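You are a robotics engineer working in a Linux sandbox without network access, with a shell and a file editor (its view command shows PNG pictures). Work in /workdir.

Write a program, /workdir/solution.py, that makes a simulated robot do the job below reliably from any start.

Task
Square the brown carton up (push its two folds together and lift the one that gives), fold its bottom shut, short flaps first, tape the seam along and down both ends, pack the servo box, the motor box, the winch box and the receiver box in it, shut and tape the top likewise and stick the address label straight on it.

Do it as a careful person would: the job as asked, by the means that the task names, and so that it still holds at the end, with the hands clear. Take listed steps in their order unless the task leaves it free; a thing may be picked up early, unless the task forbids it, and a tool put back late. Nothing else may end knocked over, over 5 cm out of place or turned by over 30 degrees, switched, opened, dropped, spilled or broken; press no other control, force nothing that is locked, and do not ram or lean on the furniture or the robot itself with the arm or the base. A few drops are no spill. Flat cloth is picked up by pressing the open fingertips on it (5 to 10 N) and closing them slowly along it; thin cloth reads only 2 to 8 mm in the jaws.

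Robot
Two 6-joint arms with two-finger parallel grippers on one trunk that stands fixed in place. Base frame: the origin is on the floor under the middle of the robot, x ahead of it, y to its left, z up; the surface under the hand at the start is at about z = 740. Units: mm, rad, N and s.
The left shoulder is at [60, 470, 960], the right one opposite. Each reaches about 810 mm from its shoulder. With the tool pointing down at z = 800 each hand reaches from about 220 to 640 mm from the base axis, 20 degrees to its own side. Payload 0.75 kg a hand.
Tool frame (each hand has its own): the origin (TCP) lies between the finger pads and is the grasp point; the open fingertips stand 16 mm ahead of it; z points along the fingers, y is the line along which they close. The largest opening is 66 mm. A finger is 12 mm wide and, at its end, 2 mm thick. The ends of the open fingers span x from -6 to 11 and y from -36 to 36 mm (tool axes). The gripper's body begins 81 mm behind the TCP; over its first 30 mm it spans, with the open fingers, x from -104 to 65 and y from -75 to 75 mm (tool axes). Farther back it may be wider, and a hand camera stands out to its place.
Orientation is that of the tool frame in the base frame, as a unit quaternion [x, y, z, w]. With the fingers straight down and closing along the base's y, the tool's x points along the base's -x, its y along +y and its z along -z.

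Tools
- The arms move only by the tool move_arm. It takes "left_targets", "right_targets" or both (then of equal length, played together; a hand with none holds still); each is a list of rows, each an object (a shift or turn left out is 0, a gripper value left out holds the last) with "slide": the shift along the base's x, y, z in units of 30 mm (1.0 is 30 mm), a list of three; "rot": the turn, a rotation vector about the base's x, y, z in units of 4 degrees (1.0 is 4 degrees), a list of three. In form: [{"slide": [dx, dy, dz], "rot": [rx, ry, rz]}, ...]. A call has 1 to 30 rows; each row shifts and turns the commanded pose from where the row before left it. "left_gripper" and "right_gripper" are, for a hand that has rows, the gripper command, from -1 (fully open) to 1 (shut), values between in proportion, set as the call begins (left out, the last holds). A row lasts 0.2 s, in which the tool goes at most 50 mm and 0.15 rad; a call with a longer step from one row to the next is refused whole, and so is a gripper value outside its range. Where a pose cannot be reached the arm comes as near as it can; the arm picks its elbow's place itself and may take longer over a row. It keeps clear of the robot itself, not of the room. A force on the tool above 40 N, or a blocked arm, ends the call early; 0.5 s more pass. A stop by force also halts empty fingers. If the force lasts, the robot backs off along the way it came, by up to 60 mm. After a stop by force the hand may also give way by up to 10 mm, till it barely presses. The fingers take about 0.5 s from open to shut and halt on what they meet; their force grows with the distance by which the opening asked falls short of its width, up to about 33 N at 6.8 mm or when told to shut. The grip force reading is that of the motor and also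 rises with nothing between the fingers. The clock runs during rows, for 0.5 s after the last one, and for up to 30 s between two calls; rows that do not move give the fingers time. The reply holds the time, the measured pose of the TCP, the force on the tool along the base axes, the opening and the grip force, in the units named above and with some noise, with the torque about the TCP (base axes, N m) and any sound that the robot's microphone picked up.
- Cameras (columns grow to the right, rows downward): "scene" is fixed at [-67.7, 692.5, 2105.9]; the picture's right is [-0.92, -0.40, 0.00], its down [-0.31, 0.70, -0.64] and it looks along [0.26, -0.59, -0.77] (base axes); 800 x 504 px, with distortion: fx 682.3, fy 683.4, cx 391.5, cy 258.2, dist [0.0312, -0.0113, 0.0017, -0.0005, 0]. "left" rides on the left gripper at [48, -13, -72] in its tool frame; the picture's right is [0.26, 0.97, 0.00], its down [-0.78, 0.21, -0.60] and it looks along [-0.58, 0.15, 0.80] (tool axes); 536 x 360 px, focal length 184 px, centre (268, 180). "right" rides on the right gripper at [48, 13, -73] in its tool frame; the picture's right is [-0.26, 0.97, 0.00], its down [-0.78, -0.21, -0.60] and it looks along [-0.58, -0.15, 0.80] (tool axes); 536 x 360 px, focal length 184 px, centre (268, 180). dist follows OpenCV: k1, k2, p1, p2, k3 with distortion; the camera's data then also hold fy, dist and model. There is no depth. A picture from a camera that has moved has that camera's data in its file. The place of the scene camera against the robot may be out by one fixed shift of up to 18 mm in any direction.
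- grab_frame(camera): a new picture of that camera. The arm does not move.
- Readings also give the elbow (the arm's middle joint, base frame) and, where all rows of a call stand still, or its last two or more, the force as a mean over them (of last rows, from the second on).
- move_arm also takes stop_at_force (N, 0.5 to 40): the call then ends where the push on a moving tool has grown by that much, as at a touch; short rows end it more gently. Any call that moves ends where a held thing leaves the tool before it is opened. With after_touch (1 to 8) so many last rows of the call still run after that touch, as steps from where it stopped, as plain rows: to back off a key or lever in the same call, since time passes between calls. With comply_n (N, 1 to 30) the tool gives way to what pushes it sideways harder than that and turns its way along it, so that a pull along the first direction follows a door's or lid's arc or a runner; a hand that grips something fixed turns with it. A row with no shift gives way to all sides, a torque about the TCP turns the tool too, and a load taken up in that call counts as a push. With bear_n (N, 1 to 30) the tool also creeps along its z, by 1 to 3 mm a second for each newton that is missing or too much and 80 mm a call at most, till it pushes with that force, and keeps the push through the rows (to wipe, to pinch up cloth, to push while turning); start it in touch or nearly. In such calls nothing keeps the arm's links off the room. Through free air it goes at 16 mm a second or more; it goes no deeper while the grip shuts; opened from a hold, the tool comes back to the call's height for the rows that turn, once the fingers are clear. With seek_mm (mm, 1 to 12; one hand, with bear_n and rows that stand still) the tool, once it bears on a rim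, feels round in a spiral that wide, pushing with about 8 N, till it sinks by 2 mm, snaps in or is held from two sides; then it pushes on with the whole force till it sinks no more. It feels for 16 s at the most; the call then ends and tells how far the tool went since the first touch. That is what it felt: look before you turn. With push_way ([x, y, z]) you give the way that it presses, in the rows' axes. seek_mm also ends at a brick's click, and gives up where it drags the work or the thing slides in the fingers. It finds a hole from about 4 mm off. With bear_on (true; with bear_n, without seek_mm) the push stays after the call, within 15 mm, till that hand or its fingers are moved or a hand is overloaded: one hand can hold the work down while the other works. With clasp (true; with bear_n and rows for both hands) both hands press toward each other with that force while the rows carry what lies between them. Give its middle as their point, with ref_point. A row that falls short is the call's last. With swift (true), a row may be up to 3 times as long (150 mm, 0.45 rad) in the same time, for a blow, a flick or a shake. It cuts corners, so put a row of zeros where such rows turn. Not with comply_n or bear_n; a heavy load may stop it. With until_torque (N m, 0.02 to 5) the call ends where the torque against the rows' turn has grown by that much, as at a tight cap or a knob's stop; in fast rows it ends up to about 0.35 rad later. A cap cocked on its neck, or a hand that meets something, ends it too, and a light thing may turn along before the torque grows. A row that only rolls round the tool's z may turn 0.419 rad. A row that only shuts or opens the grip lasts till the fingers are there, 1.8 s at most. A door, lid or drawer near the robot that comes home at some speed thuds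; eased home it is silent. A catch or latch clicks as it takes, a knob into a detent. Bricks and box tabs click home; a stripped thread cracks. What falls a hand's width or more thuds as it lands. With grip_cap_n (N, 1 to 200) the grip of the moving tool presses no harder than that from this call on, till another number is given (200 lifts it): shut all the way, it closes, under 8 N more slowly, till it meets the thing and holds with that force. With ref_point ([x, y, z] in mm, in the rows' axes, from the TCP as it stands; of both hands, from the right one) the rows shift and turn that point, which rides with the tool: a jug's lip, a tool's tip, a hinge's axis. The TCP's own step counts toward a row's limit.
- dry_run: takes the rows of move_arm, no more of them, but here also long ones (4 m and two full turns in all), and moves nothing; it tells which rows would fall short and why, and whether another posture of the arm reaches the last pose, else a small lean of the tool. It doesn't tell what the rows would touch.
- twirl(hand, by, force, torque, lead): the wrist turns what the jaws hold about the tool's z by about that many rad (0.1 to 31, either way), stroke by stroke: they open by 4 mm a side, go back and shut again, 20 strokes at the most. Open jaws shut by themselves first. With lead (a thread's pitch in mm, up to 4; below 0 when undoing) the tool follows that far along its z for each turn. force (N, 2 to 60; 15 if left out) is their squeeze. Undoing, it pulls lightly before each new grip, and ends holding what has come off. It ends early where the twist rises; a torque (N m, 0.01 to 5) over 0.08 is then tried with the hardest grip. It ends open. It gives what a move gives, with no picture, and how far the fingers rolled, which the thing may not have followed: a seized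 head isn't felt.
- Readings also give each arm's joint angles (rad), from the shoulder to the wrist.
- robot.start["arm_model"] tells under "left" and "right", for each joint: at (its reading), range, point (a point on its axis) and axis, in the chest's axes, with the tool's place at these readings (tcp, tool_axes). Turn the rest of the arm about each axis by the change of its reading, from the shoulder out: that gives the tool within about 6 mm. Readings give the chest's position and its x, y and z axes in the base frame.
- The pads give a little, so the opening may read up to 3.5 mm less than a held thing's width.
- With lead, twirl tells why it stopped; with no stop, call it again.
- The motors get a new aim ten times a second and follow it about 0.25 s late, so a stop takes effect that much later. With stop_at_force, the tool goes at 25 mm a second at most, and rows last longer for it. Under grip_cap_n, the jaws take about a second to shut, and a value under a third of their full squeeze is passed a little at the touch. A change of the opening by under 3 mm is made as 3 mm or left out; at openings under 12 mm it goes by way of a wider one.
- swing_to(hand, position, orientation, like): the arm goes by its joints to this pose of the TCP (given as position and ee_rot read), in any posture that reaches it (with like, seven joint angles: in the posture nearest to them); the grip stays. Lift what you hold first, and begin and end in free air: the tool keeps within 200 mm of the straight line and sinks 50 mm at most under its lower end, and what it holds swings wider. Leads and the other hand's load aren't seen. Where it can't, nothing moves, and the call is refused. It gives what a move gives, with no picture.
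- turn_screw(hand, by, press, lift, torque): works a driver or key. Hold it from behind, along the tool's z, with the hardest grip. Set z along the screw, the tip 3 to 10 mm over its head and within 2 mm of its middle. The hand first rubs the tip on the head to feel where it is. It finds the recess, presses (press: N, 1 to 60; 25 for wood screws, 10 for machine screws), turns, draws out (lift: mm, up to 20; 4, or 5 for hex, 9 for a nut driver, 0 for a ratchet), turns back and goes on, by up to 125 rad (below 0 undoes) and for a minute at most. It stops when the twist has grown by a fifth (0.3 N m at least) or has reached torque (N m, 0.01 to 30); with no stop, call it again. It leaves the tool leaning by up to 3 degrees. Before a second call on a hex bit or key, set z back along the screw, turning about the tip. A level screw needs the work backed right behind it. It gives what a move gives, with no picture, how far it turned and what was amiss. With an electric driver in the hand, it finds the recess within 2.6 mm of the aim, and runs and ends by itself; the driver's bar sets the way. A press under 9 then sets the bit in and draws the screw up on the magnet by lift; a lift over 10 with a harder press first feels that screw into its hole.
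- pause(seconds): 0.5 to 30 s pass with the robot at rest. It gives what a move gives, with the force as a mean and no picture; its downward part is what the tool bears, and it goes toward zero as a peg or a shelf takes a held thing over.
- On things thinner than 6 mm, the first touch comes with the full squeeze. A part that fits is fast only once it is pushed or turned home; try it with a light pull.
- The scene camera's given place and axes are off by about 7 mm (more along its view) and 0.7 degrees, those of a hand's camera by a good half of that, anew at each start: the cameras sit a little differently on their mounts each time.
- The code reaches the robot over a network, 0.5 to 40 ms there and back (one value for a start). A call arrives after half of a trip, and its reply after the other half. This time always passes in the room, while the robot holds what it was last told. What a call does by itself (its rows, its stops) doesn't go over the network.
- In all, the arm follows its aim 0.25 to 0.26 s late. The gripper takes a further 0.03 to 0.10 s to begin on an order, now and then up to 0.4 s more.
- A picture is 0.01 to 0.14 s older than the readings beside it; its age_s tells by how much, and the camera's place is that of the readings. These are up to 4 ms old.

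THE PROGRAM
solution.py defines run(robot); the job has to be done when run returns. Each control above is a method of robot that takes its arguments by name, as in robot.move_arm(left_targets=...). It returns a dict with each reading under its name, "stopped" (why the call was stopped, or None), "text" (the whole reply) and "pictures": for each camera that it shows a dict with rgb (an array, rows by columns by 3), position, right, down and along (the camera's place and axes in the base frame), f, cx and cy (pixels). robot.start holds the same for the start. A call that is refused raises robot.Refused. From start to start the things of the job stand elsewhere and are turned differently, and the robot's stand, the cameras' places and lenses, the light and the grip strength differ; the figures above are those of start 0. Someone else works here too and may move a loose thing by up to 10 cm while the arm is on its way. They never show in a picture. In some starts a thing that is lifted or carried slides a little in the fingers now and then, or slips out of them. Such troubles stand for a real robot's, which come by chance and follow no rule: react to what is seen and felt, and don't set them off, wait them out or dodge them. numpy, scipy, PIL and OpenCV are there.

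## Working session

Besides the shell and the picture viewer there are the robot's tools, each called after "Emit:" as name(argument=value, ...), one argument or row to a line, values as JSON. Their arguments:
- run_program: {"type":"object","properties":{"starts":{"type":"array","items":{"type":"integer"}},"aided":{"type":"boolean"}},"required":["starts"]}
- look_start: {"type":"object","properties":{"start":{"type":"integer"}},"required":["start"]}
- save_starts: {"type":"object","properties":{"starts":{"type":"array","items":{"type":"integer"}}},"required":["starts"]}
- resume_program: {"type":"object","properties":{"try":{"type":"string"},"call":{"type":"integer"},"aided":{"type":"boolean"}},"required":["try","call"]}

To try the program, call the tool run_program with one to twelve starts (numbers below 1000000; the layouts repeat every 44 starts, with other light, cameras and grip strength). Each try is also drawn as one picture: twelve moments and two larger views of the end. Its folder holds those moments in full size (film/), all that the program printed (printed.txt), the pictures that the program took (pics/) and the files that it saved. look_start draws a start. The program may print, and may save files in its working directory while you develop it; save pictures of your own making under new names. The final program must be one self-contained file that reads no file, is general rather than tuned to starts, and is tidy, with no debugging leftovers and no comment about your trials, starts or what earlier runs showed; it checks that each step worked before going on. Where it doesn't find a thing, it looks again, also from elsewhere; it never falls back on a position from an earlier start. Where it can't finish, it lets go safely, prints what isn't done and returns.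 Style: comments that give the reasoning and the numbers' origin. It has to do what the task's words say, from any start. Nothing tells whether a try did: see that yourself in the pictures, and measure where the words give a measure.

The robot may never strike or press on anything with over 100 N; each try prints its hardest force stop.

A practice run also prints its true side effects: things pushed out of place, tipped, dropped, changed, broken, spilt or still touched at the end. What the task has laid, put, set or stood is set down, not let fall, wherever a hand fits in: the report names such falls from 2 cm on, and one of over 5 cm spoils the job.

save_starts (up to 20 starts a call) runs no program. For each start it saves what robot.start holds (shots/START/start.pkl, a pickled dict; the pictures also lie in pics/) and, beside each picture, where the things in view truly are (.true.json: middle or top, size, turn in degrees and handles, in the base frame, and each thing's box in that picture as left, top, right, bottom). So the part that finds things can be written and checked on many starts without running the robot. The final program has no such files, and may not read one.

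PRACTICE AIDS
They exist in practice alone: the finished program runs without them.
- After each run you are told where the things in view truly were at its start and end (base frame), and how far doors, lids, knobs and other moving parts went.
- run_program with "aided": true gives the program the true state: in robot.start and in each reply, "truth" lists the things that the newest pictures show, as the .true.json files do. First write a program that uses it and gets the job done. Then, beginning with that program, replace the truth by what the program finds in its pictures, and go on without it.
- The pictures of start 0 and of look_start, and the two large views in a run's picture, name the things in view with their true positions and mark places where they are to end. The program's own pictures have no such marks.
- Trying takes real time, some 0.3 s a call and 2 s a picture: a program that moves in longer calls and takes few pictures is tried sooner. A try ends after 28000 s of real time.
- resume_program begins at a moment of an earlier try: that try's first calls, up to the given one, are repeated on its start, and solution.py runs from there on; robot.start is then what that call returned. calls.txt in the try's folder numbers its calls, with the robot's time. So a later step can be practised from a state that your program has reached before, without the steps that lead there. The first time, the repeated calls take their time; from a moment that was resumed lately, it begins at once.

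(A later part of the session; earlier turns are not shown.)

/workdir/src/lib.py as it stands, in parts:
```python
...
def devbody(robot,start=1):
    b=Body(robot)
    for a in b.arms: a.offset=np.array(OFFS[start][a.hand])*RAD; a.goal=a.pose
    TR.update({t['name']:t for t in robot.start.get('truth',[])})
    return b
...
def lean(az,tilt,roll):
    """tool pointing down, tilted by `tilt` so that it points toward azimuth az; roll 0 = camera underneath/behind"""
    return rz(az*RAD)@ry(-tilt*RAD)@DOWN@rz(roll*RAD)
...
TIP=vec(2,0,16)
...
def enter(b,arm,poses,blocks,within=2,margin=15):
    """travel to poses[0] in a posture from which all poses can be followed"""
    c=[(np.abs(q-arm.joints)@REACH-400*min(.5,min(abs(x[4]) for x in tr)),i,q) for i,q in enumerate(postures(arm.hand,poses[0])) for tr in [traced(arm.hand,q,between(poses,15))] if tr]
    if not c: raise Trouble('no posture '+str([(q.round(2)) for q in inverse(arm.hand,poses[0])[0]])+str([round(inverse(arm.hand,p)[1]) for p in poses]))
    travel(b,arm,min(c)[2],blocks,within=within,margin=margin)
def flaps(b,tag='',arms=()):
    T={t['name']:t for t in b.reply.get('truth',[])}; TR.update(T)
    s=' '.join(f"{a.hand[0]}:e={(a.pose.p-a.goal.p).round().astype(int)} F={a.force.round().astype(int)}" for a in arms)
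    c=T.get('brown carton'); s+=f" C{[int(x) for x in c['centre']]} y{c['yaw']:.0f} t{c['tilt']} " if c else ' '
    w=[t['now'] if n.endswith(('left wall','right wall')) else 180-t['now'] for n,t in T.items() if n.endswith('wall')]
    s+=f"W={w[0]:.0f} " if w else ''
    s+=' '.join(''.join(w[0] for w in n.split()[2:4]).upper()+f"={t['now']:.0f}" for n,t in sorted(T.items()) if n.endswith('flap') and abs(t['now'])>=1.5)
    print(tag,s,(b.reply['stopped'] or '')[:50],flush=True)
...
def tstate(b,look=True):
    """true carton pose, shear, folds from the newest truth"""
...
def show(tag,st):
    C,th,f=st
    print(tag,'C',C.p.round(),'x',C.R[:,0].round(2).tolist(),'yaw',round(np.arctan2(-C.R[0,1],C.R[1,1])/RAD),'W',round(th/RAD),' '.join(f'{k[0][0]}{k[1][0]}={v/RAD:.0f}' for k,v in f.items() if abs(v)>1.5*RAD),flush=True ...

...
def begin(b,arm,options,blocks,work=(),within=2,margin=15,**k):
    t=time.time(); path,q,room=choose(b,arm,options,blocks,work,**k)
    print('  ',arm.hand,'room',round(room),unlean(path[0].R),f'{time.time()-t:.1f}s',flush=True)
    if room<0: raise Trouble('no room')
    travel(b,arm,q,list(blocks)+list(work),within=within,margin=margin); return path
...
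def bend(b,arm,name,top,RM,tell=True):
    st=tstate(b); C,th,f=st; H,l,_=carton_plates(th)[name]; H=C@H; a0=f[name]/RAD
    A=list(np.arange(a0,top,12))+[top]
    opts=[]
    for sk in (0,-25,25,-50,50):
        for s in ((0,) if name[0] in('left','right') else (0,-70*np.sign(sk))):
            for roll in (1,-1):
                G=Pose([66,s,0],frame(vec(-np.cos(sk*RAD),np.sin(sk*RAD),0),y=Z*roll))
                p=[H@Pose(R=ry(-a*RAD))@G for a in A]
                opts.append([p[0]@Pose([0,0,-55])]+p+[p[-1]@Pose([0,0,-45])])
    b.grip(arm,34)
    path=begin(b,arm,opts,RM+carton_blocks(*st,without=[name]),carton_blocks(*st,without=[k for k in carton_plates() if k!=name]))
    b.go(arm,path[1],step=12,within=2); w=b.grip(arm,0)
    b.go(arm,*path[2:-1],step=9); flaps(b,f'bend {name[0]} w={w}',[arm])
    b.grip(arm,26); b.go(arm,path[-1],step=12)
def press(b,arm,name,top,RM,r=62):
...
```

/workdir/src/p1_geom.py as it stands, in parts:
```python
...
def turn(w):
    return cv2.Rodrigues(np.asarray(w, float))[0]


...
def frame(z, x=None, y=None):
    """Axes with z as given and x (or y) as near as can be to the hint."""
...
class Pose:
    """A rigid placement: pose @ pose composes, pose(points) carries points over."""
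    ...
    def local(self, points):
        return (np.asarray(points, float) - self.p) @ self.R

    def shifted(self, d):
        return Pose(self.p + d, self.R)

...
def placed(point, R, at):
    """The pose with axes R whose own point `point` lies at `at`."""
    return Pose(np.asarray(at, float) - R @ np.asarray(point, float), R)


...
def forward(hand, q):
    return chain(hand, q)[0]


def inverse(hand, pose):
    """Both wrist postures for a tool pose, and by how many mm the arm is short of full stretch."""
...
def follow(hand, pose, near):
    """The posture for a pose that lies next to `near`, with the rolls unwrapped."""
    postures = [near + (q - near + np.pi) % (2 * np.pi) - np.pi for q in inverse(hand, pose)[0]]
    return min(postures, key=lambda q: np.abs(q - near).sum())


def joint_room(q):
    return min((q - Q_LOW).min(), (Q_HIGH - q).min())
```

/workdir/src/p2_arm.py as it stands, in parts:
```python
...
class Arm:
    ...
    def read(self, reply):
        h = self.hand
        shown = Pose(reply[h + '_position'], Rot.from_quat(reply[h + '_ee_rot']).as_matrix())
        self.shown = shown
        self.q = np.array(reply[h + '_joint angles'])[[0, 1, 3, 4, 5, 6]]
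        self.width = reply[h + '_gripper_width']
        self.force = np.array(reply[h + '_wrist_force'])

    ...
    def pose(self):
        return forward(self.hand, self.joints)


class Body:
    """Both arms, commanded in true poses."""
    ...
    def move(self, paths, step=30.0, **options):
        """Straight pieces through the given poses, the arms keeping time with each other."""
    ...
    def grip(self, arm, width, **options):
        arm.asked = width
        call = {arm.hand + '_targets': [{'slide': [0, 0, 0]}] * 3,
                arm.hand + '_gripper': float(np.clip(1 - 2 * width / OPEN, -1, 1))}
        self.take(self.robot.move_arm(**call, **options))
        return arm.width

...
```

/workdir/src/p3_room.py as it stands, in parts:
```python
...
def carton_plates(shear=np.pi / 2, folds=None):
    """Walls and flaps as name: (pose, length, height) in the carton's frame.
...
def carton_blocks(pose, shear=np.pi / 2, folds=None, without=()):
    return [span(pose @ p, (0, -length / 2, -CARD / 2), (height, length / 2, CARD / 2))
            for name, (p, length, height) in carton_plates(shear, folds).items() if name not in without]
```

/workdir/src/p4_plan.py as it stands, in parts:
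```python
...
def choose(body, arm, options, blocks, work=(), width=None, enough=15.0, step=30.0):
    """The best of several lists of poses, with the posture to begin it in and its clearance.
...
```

```bash
cd /workdir; cat >> src/lib.py <<'E'

class Mock:
    """kinematic stand-in: perfect tracking, no physics"""
    class Refused(Exception): pass
    def __init__(s,q=None):
        s.q={'left':vec(0.981,0.712,0.579,0,1.866,0.977),'right':vec(0.206,0.126,1.677,0,1.349,0.202)}
        s.q.update(q or {}); s.w={'left':66.,'right':66.}; s.t=0; s.calls=0; s.start=s.reply(); s.truth=[]
    def reply(s):
        r={'time_s':round(s.t,1),'stopped':None,'text':'','pictures':{},'truth':getattr(s,'truth',[])}
        for h in SIDE:
            P=forward(h,s.q[h]); r[h+'_position']=P.p; r[h+'_ee_rot']=Rot.from_matrix(P.R).as_quat()
            r[h+'_joint angles']=np.insert(s.q[h],2,0); r[h+'_gripper_width']=s.w[h]; r[h+'_wrist_force']=np.zeros(3)
        return r
    def move_arm(s,**k):
        s.calls+=1
        for h in SIDE:
            rows=k.get(h+'_targets') or []
            P=forward(h,s.q[h])
            for row in rows:
                P=Pose(P.p+30*np.array(row.get('slide',[0,0,0])),turn(4*RAD*np.array(row.get('rot',[0,0,0]),float))@P.R)
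                s.q[h]=follow(h,P,s.q[h])
                if joint_room(s.q[h])<0 or inverse(h,P)[1]<0: print('  MOCK: out of reach',h,P.p,s.q[h].round(2))
            if h+'_gripper' in k: s.w[h]=(1-k[h+'_gripper'])*33
        s.t+=.5+.2*max(len(k.get(h+'_targets') or []) for h in SIDE)
        return s.reply()
    def swing_to(s,hand,position,orientation,like): s.q[hand]=np.delete(like,2); s.t+=3; s.calls+=1; return s.reply()
    def pause(s,seconds): s.t+=seconds; return s.reply()
def upright(W,psi,bottom_up=True):
    return placed((135.5,0,85),rz(psi*RAD)@ry(90*RAD),vec(*W,740)) if bottom_up else placed((-54,0,85),rz(psi*RAD)@ry(-90*RAD),vec(*W,740))
def bend_opts(st,name,top,r=70):
    C,th,f=st; H,l,_=carton_plates(th)[name]; H=C@H; a0=f.get(name,0)/RAD
    A=list(np.arange(a0,top,12))+[top]; opts=[]
    for sk in (0,-20,20,-40,40,-60,60):
        for s in ((0,-20,20) if name[0] in('left','right') else (0,-70*np.sign(sk))):
            for roll in (1,-1):
                G=Pose([r,s,0],frame(vec(-np.cos(sk*RAD),np.sin(sk*RAD),0),y=Z*roll))
                p=[H@Pose(R=ry(-a*RAD))@G for a in A]
                opts.append([p[0]@Pose([0,0,-50])]+p+[p[-1]@Pose([0,0,-40])])
    return opts
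E
cat > k1.py <<'E'
import sys; sys.path.insert(0,'/workdir/src')
from lib import *
b=Body(Mock({'left':vec(0.2,-0.3,1.9,0,1.3,0)})); Rt=b.right; Rt.width=30
for up in (True,False):
  end='bottom' if up else 'top'
  for W in ((365,-259),(460,-190),(460,-130),(365,-130)):
    for psi in (0,30,60,90,120):
        C=upright(W,psi,up); f={}; out=''
        for w in ('right','left','front','back'):
            name=(w,end); st=(C,np.pi/2,f)
            try:
                p,q,room=choose(b,Rt,bend_opts(st,name,45),carton_blocks(*st,without=[name]))
                out+=f' {w[0]}:{room:3.0f} j{min(joint_room(follow("right",x,q)) for x in p):.1f} s{min(inverse("right",x)[1] for x in p):3.0f}'
            except Trouble: out+=f' {w[0]}:     ---    '
            f[name]=(90 if w in('left','right') else 70)*RAD
        print(end,W,psi,out)
E
python3 k1.py
```

```text
bottom (365, -259) 0  r: 15 j0.3 s120 l: 15 j0.6 s 74 f: 15 j0.4 s230 b: 10 j0.6 s 77
bottom (365, -259) 30  r: 15 j0.7 s131 l: 15 j0.6 s116 f:  7 j0.2 s138 b:  8 j0.5 s 61
bottom (365, -259) 60  r: 15 j0.6 s 85 l: 15 j0.4 s130 f: 15 j0.3 s189 b: 10 j0.6 s 72
bottom (365, -259) 90  r: 15 j0.5 s 53 l: 14 j0.4 s157 f: 15 j0.4 s324 b: 10 j0.6 s 93
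bottom (365, -259) 120  r: 14 j0.5 s 45 l: 14 j0.1 s114 f:  3 j0.6 s334 b: 10 j0.7 s124
bottom (460, -190) 0  r: 14 j0.4 s 89 l:  6 j0.5 s 19 f: 15 j0.5 s144 b:  4 j0.7 s 66
bottom (460, -190) 30  r: 15 j0.5 s 37 l: 15 j0.4 s 19 f:  7 j0.1 s 35 b:     ---    
bottom (460, -190) 60  r:  6 j0.6 s 39 l: 15 j0.2 s 37 f: 15 j0.3 s 97 b:  4 j0.5 s 29
bottom (460, -190) 90  r: -3 j0.5 s 22 l: 14 j0.2 s 51 f: 15 j0.7 s239 b:  7 j0.8 s 89
bottom (460, -190) 120  r:     ---     l:-11 j0.1 s 64 f:  3 j0.9 s259 b:  7 j1.1 s159
bottom (460, -130) 0  r: 14 j0.3 s 44 l:-11 j0.6 s 84 f: 15 j0.6 s140 b:  4 j0.7 s 58
bottom (460, -130) 30  r: 15 j0.4 s 15 l:  6 j0.6 s 38 f:  7 j0.1 s 19 b:     ---    
bottom (460, -130) 60  r:  6 j0.5 s 19 l:  6 j0.6 s 69 f: 15 j0.2 s 42 b:     ---    
bottom (460, -130) 90  r:-11 j0.5 s 49 l: 14 j0.2 s 26 f: 15 j0.8 s184 b:  7 j0.7 s 44
bottom (460, -130) 120  r:     ---     l:-11 j0.2 s 51 f:  3 j1.1 s225 b:  7 j1.0 s120
bottom (365, -130) 0  r: 14 j0.4 s 92 l: 14 j0.4 s 30 f: 15 j0.7 s231 b:  7 j0.8 s 66
bottom (365, -130) 30  r: 15 j0.4 s 76 l: 15 j0.4 s 24 f: 15 j0.2 s 92 b:  4 j0.6 s 37
bottom (365, -130) 60  r: 15 j0.5 s 34 l: 15 j0.5 s 75 f: 15 j0.1 s 66 b:  4 j0.5 s 22
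bottom (365, -130) 90  r: 14 j0.1 s 42 l: 14 j0.4 s104 f: 15 j0.6 s201 b:  4 j0.8 s117
bottom (365, -130) 120  r: -3 j0.4 s  8 l:  6 j0.1 s 49 f: 15 j0.5 s330 b: 10 j0.5 s 38
top (365, -259) 0  r: 15 j0.5 s147 l: 15 j0.8 s114 f: 15 j0.7 s203 b: 10 j0.3 s109
top (365, -259) 30  r: 15 j0.8 s160 l: 15 j0.9 s161 f: 15 j0.4 s 80 b: 10 j0.2 s 92
top (365, -259) 60  r: 15 j0.9 s127 l: 15 j0.6 s157 f: 15 j0.7 s161 b: 10 j0.3 s101
top (365, -259) 90  r: 15 j0.8 s 91 l: 15 j0.4 s131 f: 15 j0.3 s300 b: 10 j0.5 s135
top (365, -259) 120  r: 14 j0.7 s 79 l: 15 j0.3 s126 f: 15 j0.1 s428 b: 10 j0.8 s180
top (460, -190) 0  r: 15 j0.3 s 47 l: 15 j0.3 s  7 f: 15 j0.6 s116 b:  8 j0.3 s 60
top (460, -190) 30  r: 15 j0.6 s 76 l: 15 j0.6 s 57 f:  7 j0.1 s  5 b: -5 j0.2 s 47
top (460, -190) 60  r: 15 j0.5 s 22 l: 15 j0.4 s 60 f: 15 j0.5 s 68 b:  4 j0.4 s 64
top (460, -190) 90  r: -3 j0.4 s 49 l: 14 j0.4 s 71 f: 15 j0.7 s207 b:  8 j0.6 s 85
top (460, -190) 120  r:     ---     l: -3 j0.2 s 49 f: 15 j0.5 s327 b: 10 j0.5 s 76
top (460, -130) 0  r: 14 j0.5 s 66 l:  6 j0.3 s  9 f: 15 j0.6 s110 b:  8 j0.3 s 43
top (460, -130) 30  r: 15 j0.4 s 47 l: 15 j0.4 s 13 f:     ---     b:  4 j0.1 s 13
top (460, -130) 60  r:  6 j0.5 s 54 l: 15 j0.3 s 33 f: 15 j0.2 s 12 b:  4 j0.3 s 54
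top (460, -130) 90  r:-11 j0.4 s 64 l: 14 j0.4 s 47 f: 15 j0.7 s151 b:  8 j0.4 s 37
top (460, -130) 120  r:     ---     l: -3 j0.1 s 25 f: 15 j0.6 s276 b: 10 j0.4 s 32
top (365, -130) 0  r: 15 j0.3 s 74 l: 15 j0.4 s 19 f: 15 j0.7 s202 b: 10 j0.2 s 42
top (365, -130) 30  r: 15 j0.6 s101 l: 15 j0.6 s 62 f: 15 j0.4 s 63 b:  4 j0.3 s 75
top (365, -130) 60  r: 15 j0.7 s 73 l: 15 j0.6 s110 f: 15 j0.3 s 36 b:  4 j0.2 s 59
top (365, -130) 90  r: 15 j0.5 s 27 l: 15 j0.3 s 69 f: 15 j0.7 s175 b:  8 j0.4 s 84
top (365, -130) 120  r: 14 j0.4 s 19 l: 14 j0.2 s 72 f: 15 j0.4 s306 b: 10 j0.5 s 82
```

```bash
cd /workdir; python3 - <<'E'
s=open('/workdir/src/lib.py').read()
i=s.index("    st=tstate(b); C,th,f=st; H,l,_=carton_plates(th)[name]; H=C@H; a0=f[name]/RAD"); j=s.index("    b.grip(arm,34)")
s=s[:i]+"    st=tstate(b); opts=bend_opts(st,name,top)\n"+s[j:]
s=s.replace("if room<0: raise","if room<-3: raise")
open('/workdir/src/lib.py','w').write(s)
E
tail -4 runs/032_start1/calls.txt
cat > solution.py <<'E'
import sys; sys.path.insert(0,'/workdir/src')
from lib import *
def run(robot):
    b=devbody(robot); L,Rt=b.left,b.right
    RM=room()
    for w,top,end in (('right',45,105),('left',45,105),('front',45,92),('back',50,92)):
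        bend(b,Rt,(w,'bottom'),top,RM); press(b,Rt,(w,'bottom'),end,RM)
    show('end',tstate(b))
E
```

```text
68 84.0 s grab_frame
69 84.0 s grab_frame
70 84.0 s grab_frame
71 85.2 s move_arm
```

Emit:
resume_program(
  try="032_start1",
  call=71,
  aided=true,
)

```text
start 1: the program crashed; ended at 154 s after 53 calls; force stops 0; side effects: none; picture: runs/033_start1/film.png
truly, at the start (base frame, mm): brown carton middle [395.0, -148.0, 742.0], turned -90.0 degrees; servo box middle [289.0, 159.0, 765.0], turned -96.0 degrees; brown carton inside top [350.0, -148.0, 828.0], turned -90.0 degrees; motor box middle [279.0, 59.0, 769.0], turned -96.0 degrees; winch box middle [382.0, 149.0, 767.0], turned -96.0 degrees; receiver box middle [372.0, 50.0, 761.0], turned -96.0 degrees; address label middle [519.0, 82.0, 815.0], turned -90.0 degrees; goods board middle [331.0, 104.0, 744.0], turned -96.0 degrees; brown carton back wall middle [395.0, -318.0, 752.0], turned to 178.0 degrees (shut 90.0, open 0.0); brown carton back bottom flap middle [301.0, -318.0, 752.0], turned to 0.0 degrees (shut 90.0, open 0.0); brown carton left wall middle [395.0, -113.0, 749.0], turned to 2.0 degrees (shut 90.0, open 0.0); brown carton front bottom flap middle [301.0, -148.0, 742.0], turned to 0.0 degrees (shut 90.0, open 0.0); brown carton left bottom flap middle [305.0, -113.0, 749.0], turned to 0.0 degrees (shut 90.0, open 0.0); brown carton right wall middle [395.0, -353.0, 745.0], turned to 2.0 degrees (shut 90.0, open 0.0); brown carton right bottom flap middle [305.0, -353.0, 745.0], turned to -0.0 degrees (shut 90.0, open 0.0); brown carton back top flap middle [489.0, -318.0, 752.0], turned to 0.0 degrees (shut 90.0, open 0.0)
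truly, at the end (base frame, mm): brown carton middle [307.0, -245.0, 876.0], turned -79.0 degrees; servo box middle [272.0, 185.0, 765.0], turned -93.0 degrees; brown carton inside top [393.0, -229.0, 921.0], turned -79.0 degrees; motor box middle [267.0, 86.0, 769.0], turned -93.0 degrees; winch box middle [366.0, 180.0, 767.0], turned -93.0 degrees; receiver box middle [363.0, 90.0, 761.0], turned -94.0 degrees; address label middle [519.0, 82.0, 815.0], turned -90.0 degrees; brown carton left bottom flap middle [373.0, -132.0, 963.0], turned to 22.0 degrees (shut 90.0, open 0.0); brown carton front bottom flap middle [306.0, -245.0, 970.0], turned to -1.4 degrees (shut 90.0, open 0.0); brown carton back bottom flap middle [484.0, -224.0, 970.0], turned to -5.7 degrees (shut 90.0, open 0.0); brown carton left wall middle [371.0, -115.0, 876.0], turned to 85.7 degrees (shut 90.0, open 0.0); brown carton right bottom flap middle [414.0, -335.0, 961.0], turned to 27.6 degrees (shut 90.0, open 0.0); brown carton back wall middle [480.0, -225.0, 876.0], turned to 94.3 degrees (shut 90.0, open 0.0); goods board middle [316.0, 133.0, 744.0], turned -93.0 degrees; brown carton left top flap middle [372.0, -120.0, 787.0], turned to 5.8 degrees (shut 90.0, open 0.0); brown carton right wall middle [417.0, -355.0, 876.0], turned to 85.7 degrees (shut 90.0, open 0.0)
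truly, parts that move: brown carton back wall turns from 90 (shut) to 0 (open) degrees: 178 at the start, 93.1 to 178 on the way, 94.3 at the end; brown carton back bottom flap turns from 90 (shut) to 0 (open) degrees: 0 at the start, -14.3 to 0 on the way, -5.7 at the end; brown carton left wall turns from 90 (shut) to 0 (open) degrees: 2 at the start, 2 to 86.9 on the way, 85.7 at the end; brown carton front bottom flap turns from 90 (shut) to 0 (open) degrees: 0 at the start, -3 to 1 on the way, -1.4 at the end; brown carton left bottom flap turns from 90 (shut) to 0 (open) degrees: 0 at the start, 0 to 25.1 on the way, 22 at the end; brown carton right wall turns from 90 (shut) to 0 (open) degrees: 2 at the start, 2 to 86.9 on the way, 85.7 at the end; brown carton right bottom flap turns from 90 (shut) to 0 (open) degrees: -0 at the start, -0.3 to 74.8 on the way, 27.6 at the end; brown carton back top flap turns from 90 (shut) to 0 (open) degrees: 0 at the start, -4.6 to 0.6 on the way, 0.6 at the end
   right room 15 (15, 20, 0) 0.1s
bend right w=2.2 r:e=[0 1 4] F=[ -5 -10   3] C[304, -204, 877] y-54 t90 W=70 BB=-14 BT=-2 RB=40 
    C [ 289. -173.  876.] x [0.0, -0.0, -1.0] yaw 35 W 74 bt=-2 bb=-5 rb=17
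   right room 15 (-45, 30, -60) 0.6s
press right r:e=[ 5 -7 30] F=[-2  2 32] C[325, -153, 886] y-78 t90 W=86 BB=-6 RB=75 
   right room 6 (-18, 21, 150) 0.1s
bend left w=0.0 r:e=[-1  0 19] F=[ 6  8 10] C[325, -203, 876] y-75 t90 W=79 BB=-6 LB=17 LT=6 RB=28 
    C [ 323. -245.  877.] x [-0.0, 0.0, -1.0] yaw 18 W 78 lt=6 lb=13 bb=-6 rb=28
   right room 15 (90, 15, -90) 0.7s
press left r:e=[-4 -3 -1] F=[1 0 5] C[307, -245, 876] y-79 t90 W=86 BB=-6 LB=22 LT=6 RB=28 
   right room -12 (100, 60, -2) 0.1s
Traceback (most recent call last):
  File "solution.py", line 7, in run
    bend(b,Rt,(w,'bottom'),top,RM); press(b,Rt,(w,'bottom'),end,RM)
    ~~~~^^^^^^^^^^^^^^^^^^^^^^^^^^
  File "/workdir/src/lib.py", line 216, in bend
    path=begin(b,arm,opts,RM+carton_blocks(*st,without=[name]),carton_blocks(*st,without=[k for k in carton_plates() if k!=name]))
  File "/workdir/src/lib.py", line 190, in begin
    if room<-3: raise Trouble('no room')
                ^^^^^^^^^^^^^^^^^^^^^^^^
lib.Trouble: no room
```

```bash
cd /workdir
cat > close1.py <<'E'
def rim(st,end):
    C,th,f=st
    c=C([(-50.5 if end=='bottom' else 50.5),-85*np.cos(th),85*np.sin(th)])
    u=C.R[:,1]*np.sign(C.R[:,1]@vec(.6,-.8,0)); u[2]=0
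    return Pose(c,frame(Z,x=u))
def onshort(side,phi,r,s,o=3.):
    a=phi*RAD; return vec(side*(120-r*np.sin(a)+o*np.cos(a)),s,-3.5+r*np.cos(a)+o*np.sin(a))
def onlong(side,phi,r,s,o=3.):
    a=phi*RAD; return vec(s,side*(85-r*np.sin(a)+o*np.cos(a)),r*np.cos(a)+o*np.sin(a))
def shorts(b,st,end,RM):
    L,Rt=b.left,b.right; K=rim(st,end); B=RM+carton_blocks(*st); s=-35
    b.move({L:[L.pose],Rt:[Rt.pose]},grips={L:0,Rt:66})
    RL=K.R@lean(0,55,180)
    A=[0,15,30,45,60,75,92]
    pl=[placed(TIP,RL,K(onshort(-1,0,64,s,45)))]+[placed(TIP,RL,K(onshort(-1,a,64-a/7,s))) for a in A]
    RR=K.R@frame(-Z,x=Y); Bf=vec(2,34*np.sign(RR[:,1]@K.R[:,0]),16)
    pr=[placed(Bf,RR,K(onshort(1,0,110,s,30))),placed(Bf,RR,K(onshort(1,0,68,s,30)))]+[placed(Bf,RR,K(onshort(1,a,68+a/15,s))) for a in A]
    wedge=[placed(TIP,RR,K([x,s,z])) for x,z in ((3,-6),(0,-16),(0,-28))]
    enter(b,L,pl,B); enter(b,Rt,pr+wedge,B); b.go(Rt,pr[1],step=12,within=2)
    b.move({L:pl[1:5],Rt:pr[2:6]},step=7); flaps(b,'45',b.arms)
    b.move({L:pl[5:],Rt:pr[6:]},step=7); flaps(b,'92',b.arms)
    b.go(Rt,*wedge,step=5); flaps(b,'wedge',b.arms)
    b.go(L,pl[-1].shifted(K.R@vec(-15,0,20)),placed(TIP,RL,K([-170,s,70])),step=12)
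    show('Lout',tstate(b))
E
cat > k2.py <<'E'
import sys; sys.path.insert(0,'/workdir/src')
from lib import *
import lib
exec(open('/workdir/close1.py').read())
b=Body(Mock({'left':vec(0.981,0.5,0.7,0,1.866,0.977),'right':vec(.6,0.1,1.3,0,1.7,0)}))
st=(Pose([302,-204,876],rz(36*RAD)@ry(90*RAD)),68.5*RAD,{})
tstate=lambda b:st
shorts(b,st,'bottom',room())
print(b.left.q,b.right.q, lean(0,55,180)[:,0])
E
python3 k2.py
```

```text
Traceback (most recent call last):
  File "/workdir/k2.py", line 8, in <module>
    shorts(b,st,'bottom',room())
    ~~~~~~^^^^^^^^^^^^^^^^^^^^^^
  File "<string>", line 19, in shorts
  File "/workdir/src/lib.py", line 139, in enter
    if not c: raise Trouble('no posture '+str([(q.round(2)) for q in inverse(arm.hand,poses[0])[0]])+str([round(inverse(arm.hand,p)[1]) for p in poses]))
              ^^^^^^^^^^^^^^^^^^^^^^^^^^^^^^^^^^^^^^^^^^^^^^^^^^^^^^^^^^^^^^^^^^^^^^^^^^^^^^^^^^^^^^^^^^^^^^^^^^^^^^^^^^^^^^^^^^^^^^^^^^^^^^^^^^^^^^^^^^^
lib.Trouble: no posture [array([0.4, 0.1, 1.4, 0. , 1.6, 3. ]), array([ 0.4,  0.1,  1.4, -3.1, -1.6, -0.2])][112, 135, 138, 140, 144, 149, 155, 163, 172, 172, 176, 180]
```

```bash
cd /workdir; python3 - <<'E'
s=open('/workdir/close1.py').read()
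s=s.replace("s=-35","s=42").replace("frame(-Z,x=Y)","frame(-Z,x=-Y)").replace("(0,-28)","(0,-24)")
s+='''
def longs(b,K,st,end,RM):
    L,Rt=b.left,b.right; C,th,f=st
    fs={('left',end):np.pi/2,('right',end):np.pi/2}
    A=[0,15,30,45,60,75,90]
    RL=K.R@lean(10,60,180)
    pl=[placed(TIP,RL,K(onlong(-1,0,66,-85,40)))]+[placed(TIP,RL,K(onlong(-1,a,66,-85,3+12*max(0,1-a/60)))) for a in A]
    enter(b,L,pl,RM+carton_blocks(C,np.pi/2,fs))
    b.go(L,*pl[1:5],step=7); flaps(b,'l45',b.arms)
    b.go(L,*pl[5:],pl[-1].shifted(-Z*4),step=7,press=[L]); flaps(b,'l90',b.arms)
    b.go(Rt,Rt.pose.shifted(Z*130),step=15); st=tstate(b); show('Rout',st); K=rim(st,end)
    opts=[]
    for sg in (1,-1):
        for t in (0,15):
            RR=K.R@rx(t*RAD)@frame(-Z,x=X*sg); Bf=vec(2,34*np.sign(RR[:,1]@K.R[:,1]),16)
            opts.append([placed(Bf,RR,K(onlong(1,0,115,30,22))),placed(Bf,RR,K(onlong(1,0,68,30,22)))]+[placed(Bf,RR,K(onlong(1,a,68,30))) for a in A[:-1]]+[placed(TIP,K.R@frame(-Z,x=X*sg),K([30,-12,0]))])
    pr=begin(b,Rt,opts,RM,carton_blocks(*st))
    b.go(Rt,*pr[1:6],step=7); flaps(b,'r45',b.arms)
    b.go(Rt,*pr[6:],pr[-1].shifted(-Z*3),step=7,press=[Rt]); flaps(b,'r90',b.arms)
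    RL=K.R@lean(-35,55,180)
    b.go(L,L.pose.shifted(Z*30),step=10)
    b.go(L,placed(TIP,RL,K([-75,0,35])),grips={L:60},within=2)
    b.go(L,placed(TIP,RL,K([-75,0,-4])),step=5,press=[L]); flaps(b,'hold',b.arms)
    b.go(Rt,Rt.pose.shifted(Z*100),step=15); show('closed',tstate(b))
'''
s=s.replace("    show('Lout',tstate(b))","    st=tstate(b); show('Lout',st); return st")
open('/workdir/close1.py','w').write(s)
E
cat >> k2.py <<'E'
st=(upright((375,-160),36),np.pi/2,{})
longs(b,rim(st,'bottom'),st,'bottom',room())
E
python3 k2.py
```

```text
45 l:e=[ 3 -3 -4] F=[0 0 0] r:e=[-2  0 -1] F=[0 0 0]  
92 l:e=[  0   4 -16] F=[0 0 0] r:e=[ -3   0 -12] F=[0 0 0]  
wedge l:e=[  0   4 -16] F=[0 0 0] r:e=[ -3  -1 -12] F=[0 0 0]  
Lout C [ 302. -204.  876.] x [0.0, 0.0, -1.0] yaw 36 W 68 
[ 1.2  0.1  1.9 -0.8  0.3 -2.3] [ 0.7  0.5  1.4 -0.   1.3  0.1] [0.6 0.  0.8]
l45 l:e=[1 3 5] F=[0 0 0] r:e=[ -3  -1 -12] F=[0 0 0]  
l90 l:e=[  0   4 -16] F=[0 0 0] r:e=[ -3  -1 -12] F=[0 0 0]  
Rout C [ 306. -210.  876.] x [0.0, 0.0, -1.0] yaw 36 W 90 
   right room 15 (36, 15, -90) 0.0s
r45 l:e=[  0   4 -16] F=[0 0 0] r:e=[-3 -1  4] F=[0 0 0]  
r90 l:e=[  0   4 -16] F=[0 0 0] r:e=[ -2  -3 -11] F=[0 0 0]  
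  MOCK: out of reach left [320.2 -89.2 964. ] [ 1.1  0.4  1.6  0.7  0.1 -3.9]
  MOCK: out of reach left [324.4 -88.5 960.9] [ 1.1  0.5  1.6  0.9  0.3 -4.2]
  MOCK: out of reach left [328.7 -87.6 962.1] [ 1.   0.5  1.5  1.   0.4 -4.4]
  MOCK: out of reach left [333.  -86.6 963.2] [ 1.   0.5  1.4  1.   0.6 -4.5]
  MOCK: out of reach left [328.3 -83.5 973.9] [ 1.   0.5  1.5  1.   0.6 -4.4]
  MOCK: out of reach left [333.  -86.6 963.2] [ 1.   0.5  1.4  1.   0.6 -4.5]
  MOCK: out of reach left [328.3 -83.5 973.9] [ 1.   0.5  1.5  1.   0.6 -4.4]
  MOCK: out of reach left [333.  -86.6 963.2] [ 1.   0.5  1.4  1.   0.6 -4.5]
  MOCK: out of reach left [328.2 -83.7 969.3] [ 1.   0.5  1.5  1.   0.5 -4.5]
  MOCK: out of reach left [328.1 -83.6 943.2] [ 1.   0.5  1.5  1.1  0.5 -4.5]
  MOCK: out of reach left [328.1 -83.4 938.3] [ 1.   0.5  1.5  1.1  0.5 -4.5]
  MOCK: out of reach left [328.  -83.3 933.4] [ 1.   0.5  1.5  1.1  0.5 -4.5]
  MOCK: out of reach left [327.9 -83.2 928.6] [ 1.   0.6  1.5  1.1  0.5 -4.6]
  MOCK: out of reach left [327.9 -83.1 923.7] [ 1.   0.6  1.5  1.1  0.5 -4.6]
  MOCK: out of reach left [327.8 -82.9 918.8] [ 1.   0.6  1.5  1.1  0.5 -4.6]
  MOCK: out of reach left [327.7 -82.8 913.9] [ 1.   0.6  1.5  1.2  0.5 -4.6]
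hold l:e=[ -3   2 -16] F=[0 0 0] r:e=[ -2  -3 -11] F=[0 0 0]  
closed C [ 306. -210.  876.] x [0.0, 0.0, -1.0] yaw 36 W 90 
```

```bash
cd /workdir; python3 - <<'E'
s=open('/workdir/close1.py').read()
s=s.replace("""    RL=K.R@lean(0,55,180)
""","")
s=s.replace("""    pl=[placed(TIP,RL,K(onshort(-1,0,64,s,45)))]+[placed(TIP,RL,K(onshort(-1,a,64-a/7,s))) for a in A]
""","""    ol=[[placed(TIP,RL,K(onshort(-1,0,64,s,45)))]+[placed(TIP,RL,K(onshort(-1,a,64-a/7,s))) for a in A] for az in (0,10,20,-10) for t in (40,50,60,70) for r in (0,90,180,270) for RL in [K.R@lean(az,t,r)]]
    sq=(Pose(st[0]([0,-85*np.cos(st[1]),85*np.sin(st[1])-85]),st[0].R),np.pi/2,{}); S=[('left',end),('right',end)]
    pl=begin(b,L,ol,RM+carton_blocks(*sq,without=S),B)
""")
s=s.replace("enter(b,L,pl,B); enter","enter").replace("placed(TIP,RL,K([-170,s,70]))","placed(TIP,pl[0].R,K([-170,s,70]))")
s=s.replace("""    RL=K.R@lean(10,60,180)
    pl=[placed(TIP,RL,K(onlong(-1,0,66,-85,40)))]+[placed(TIP,RL,K(onlong(-1,a,66,-85,3+12*max(0,1-a/60)))) for a in A]
    enter(b,L,pl,RM+carton_blocks(C,np.pi/2,fs))
""","""    ol=[[placed(TIP,RL,K(onlong(-1,0,66,-85,40)))]+[placed(TIP,RL,K(onlong(-1,a,66,-85,3+12*max(0,1-a/60)))) for a in A] for az in (5,15,25,35) for t in (40,50,60,70) for r in (0,180) for RL in [K.R@lean(az,t,r)]]
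    near=[n for n in (('front',end),('back',end)) if K.local((C@carton_plates()[n][0]).p)[1]<0]
    pl=begin(b,L,ol,RM+carton_blocks(C,np.pi/2,fs,without=near),carton_blocks(C,np.pi/2,fs))
""")
i=s.index("    RL=K.R@lean(-35,55,180)"); j=s.index("    b.go(Rt,Rt.pose.shifted(Z*100)")
s=s[:i]+"""    b.go(L,L.pose.shifted(Z*40),step=10,grips={L:60})
    shut=carton_blocks(st[0],np.pi/2,{(w,end):np.pi/2 for w in WALLS})
    ol=[[placed(TIP,RL,K([-80,0,z])) for z in (35,6)] for az in (-30,-40) for t in (35,45,55) for r in (0,180) for RL in [K.R@lean(az,t,r)]]
    pl=begin(b,L,ol,RM+shut)
    b.go(L,pl[1].shifted(-Z*10),step=5,press=[L]); flaps(b,'hold',b.arms)
"""+s[j:]
open('/workdir/close1.py','w').write(s)
s=open('/workdir/src/lib.py').read()
s=s.replace("        s.q.update(q or {});","        LEAD[:]=0; s.q.update(q or {});")
open('/workdir/src/lib.py','w').write(s)
E
python3 k2.py
```

```text
   left room 15 (-54, 40, -90) 0.2s
45 l:e=[0 0 0] F=[0 0 0] r:e=[0 0 0] F=[0 0 0]  
92 l:e=[0 0 0] F=[0 0 0] r:e=[0 0 0] F=[0 0 0]  
wedge l:e=[0 0 0] F=[0 0 0] r:e=[0 0 0] F=[0 0 0]  
Lout C [ 302. -204.  876.] x [0.0, 0.0, -1.0] yaw 36 W 68 
[ 1.1  0.2  1.6 -0.2  0.6  1.9] [0.7 0.5 1.4 0.  1.3 0.1] [0.6 0.  0.8]
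   left room 15 (-49, 40, 0) 0.1s
l45 l:e=[0 0 0] F=[0 0 0] r:e=[0 0 0] F=[0 0 0]  
l90 l:e=[0 0 0] F=[0 0 0] r:e=[0 0 0] F=[0 0 0]  
Rout C [ 306. -210.  876.] x [0.0, 0.0, -1.0] yaw 36 W 90 
   right room 15 (36, 15, 90) 0.0s
r45 l:e=[0 0 0] F=[0 0 0] r:e=[0 0 0] F=[0 0 0]  
r90 l:e=[0 0 0] F=[0 0 0] r:e=[0 0 0] F=[0 0 0]  
   left room 15 (-84, 35, 0) 0.0s
hold l:e=[0 0 0] F=[0 0 0] r:e=[0 0 0] F=[0 0 0]  
closed C [ 306. -210.  876.] x [0.0, 0.0, -1.0] yaw 36 W 90 
```

```bash
cd /workdir; cat > solution.py <<'E'
import sys; sys.path.insert(0,'/workdir/src')
from lib import *
exec(open('/workdir/close1.py').read())
def run(robot):
    b=devbody(robot); L,Rt=b.left,b.right
    RM=room(); st=tstate(b)
    st=shorts(b,st,'bottom',RM)
    longs(b,rim(st,'bottom'),st,'bottom',RM)
E
```

```text
(no output)
```

Emit:
resume_program(
  try="032_start1",
  call=71,
  aided=true,
)

```text
start 1: the program crashed; ended at 111 s after 20 calls; force stops 2, the hardest at 40 N; side effects: post carton left bottom is still touched; post carton back bottom is still touched; picture: runs/034_start1/film.png
truly, at the start (base frame, mm): brown carton middle [395.0, -148.0, 742.0], turned -90.0 degrees; servo box middle [289.0, 159.0, 765.0], turned -96.0 degrees; brown carton inside top [350.0, -148.0, 828.0], turned -90.0 degrees; motor box middle [279.0, 59.0, 769.0], turned -96.0 degrees; winch box middle [382.0, 149.0, 767.0], turned -96.0 degrees; receiver box middle [372.0, 50.0, 761.0], turned -96.0 degrees; address label middle [519.0, 82.0, 815.0], turned -90.0 degrees; goods board middle [331.0, 104.0, 744.0], turned -96.0 degrees; brown carton back wall middle [395.0, -318.0, 752.0], turned to 178.0 degrees (shut 90.0, open 0.0); brown carton back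 bottom flap middle [301.0, -318.0, 752.0], turned to 0.0 degrees (shut 90.0, open 0.0); brown carton left wall middle [395.0, -113.0, 749.0], turned to 2.0 degrees (shut 90.0, open 0.0); brown carton front bottom flap middle [301.0, -148.0, 742.0], turned to 0.0 degrees (shut 90.0, open 0.0); brown carton left bottom flap middle [305.0, -113.0, 749.0], turned to 0.0 degrees (shut 90.0, open 0.0); brown carton right wall middle [395.0, -353.0, 745.0], turned to 2.0 degrees (shut 90.0, open 0.0); brown carton right bottom flap middle [305.0, -353.0, 745.0], turned to -0.0 degrees (shut 90.0, open 0.0); brown carton back top flap middle [489.0, -318.0, 752.0], turned to 0.0 degrees (shut 90.0, open 0.0)
truly, at the end (base frame, mm): brown carton middle [284.0, -181.0, 880.0], turned -31.0 degrees; servo box middle [272.0, 185.0, 765.0], turned -93.0 degrees; brown carton inside top [326.0, -114.0, 937.0], turned -31.0 degrees; motor box middle [267.0, 86.0, 769.0], turned -93.0 degrees; receiver box middle [363.0, 90.0, 761.0], turned -94.0 degrees; brown carton right bottom flap middle [433.0, -184.0, 974.0], turned to 23.8 degrees (shut 90.0, open 0.0); brown carton right wall middle [449.0, -182.0, 887.0], turned to 75.7 degrees (shut 90.0, open 0.0); brown carton left bottom flap middle [237.0, -73.0, 986.0], turned to 2.8 degrees (shut 90.0, open 0.0); brown carton back bottom flap middle [410.0, -58.0, 996.0], turned to -24.8 degrees (shut 90.0, open 0.0); brown carton left wall middle [240.0, -57.0, 897.0], turned to 75.7 degrees (shut 90.0, open 0.0); brown carton back wall middle [405.0, -59.0, 905.0], turned to 104.3 degrees (shut 90.0, open 0.0); brown carton front bottom flap middle [279.0, -196.0, 972.0], turned to -1.4 degrees (shut 90.0, open 0.0); brown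 carton right top flap middle [453.0, -168.0, 799.0], turned to -0.0 degrees (shut 90.0, open 0.0); brown carton left top flap middle [247.0, -46.0, 808.0], turned to 5.6 degrees (shut 90.0, open 0.0); brown carton back top flap middle [410.0, -44.0, 812.0], turned to -1.0 degrees (shut 90.0, open 0.0); brown carton front top flap middle [288.0, -166.0, 787.0], turned to -0.6 degrees (shut 90.0, open 0.0)
truly, parts that move: brown carton back wall turns from 90 (shut) to 0 (open) degrees: 178 at the start, 104.3 to 178 on the way, 104.3 at the end; brown carton back bottom flap turns from 90 (shut) to 0 (open) degrees: 0 at the start, -30.5 to 0 on the way, -24.8 at the end; brown carton left wall turns from 90 (shut) to 0 (open) degrees: 2 at the start, 2 to 75.7 on the way, 75.7 at the end; brown carton front bottom flap turns from 90 (shut) to 0 (open) degrees: 0 at the start, -2 to 1 on the way, -1.4 at the end; brown carton left bottom flap turns from 90 (shut) to 0 (open) degrees: 0 at the start, 0 to 8.3 on the way, 2.8 at the end; brown carton right wall turns from 90 (shut) to 0 (open) degrees: 2 at the start, 2 to 75.7 on the way, 75.7 at the end; brown carton right bottom flap turns from 90 (shut) to 0 (open) degrees: -0 at the start, -0 to 51.1 on the way, 23.8 at the end; brown carton back top flap turns from 90 (shut) to 0 (open) degrees: 0 at the start, -6.3 to 3.6 on the way, -1 at the end
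   left room 15 (-44, 40, -90) 0.3s
45 l:e=[-6 -5 -3] F=[-18  27   2] r:e=[ 14 -22   7] F=[20 -4  9] C[269, -196, 876] y-43 t90 W=46 BB=-20 BT=-6 LB=2 LT=6 RB=29 
   >> stopped in row 6 (left hand): the force on the tool passed its limit at 40 N (the readings are from after the stop); the commanded pose is now the measured one
92 l:e=[0 0 0] F=[ 0 -1  1] r:e=[0 0 0] F=[-2 -3  4] C[277, -210, 877] y-42 t90 W=49 BB=-26 BT=-3 LT=6 RB=37 stopped in row 6 (left hand): the force on the too
   >> stopped in row 15 (right hand): the force on the tool passed its limit at 40 N (the readings are from after the stop); the commanded pose is now the measured one
wedge l:e=[7 4 0] F=[ 1 -2  3] r:e=[0 0 0] F=[-3 -4  0] C[289, -233, 877] y-37 t90 W=62 BB=-30 BT=4 FB=-2 LB=8 LT=6 RB=51 stopped in row 15 (right hand): the force on the t
Lout C [ 284. -180.  880.] x [0.05, 0.16, -0.99] yaw 59 W 76 lt=6 lb=3 bb=-25 rb=24
   left room -5 (-26, 70, 0) 0.0s
Traceback (most recent call last):
  File "solution.py", line 8, in run
    longs(b,rim(st,'bottom'),st,'bottom',RM)
    ~~~~~^^^^^^^^^^^^^^^^^^^^^^^^^^^^^^^^^^^
  File "<string>", line 33, in longs
  File "/workdir/src/lib.py", line 190, in begin
    if room<-3: raise Trouble('no room')
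                ^^^^^^^^^^^^^^^^^^^^^^^^
lib.Trouble: no room
```

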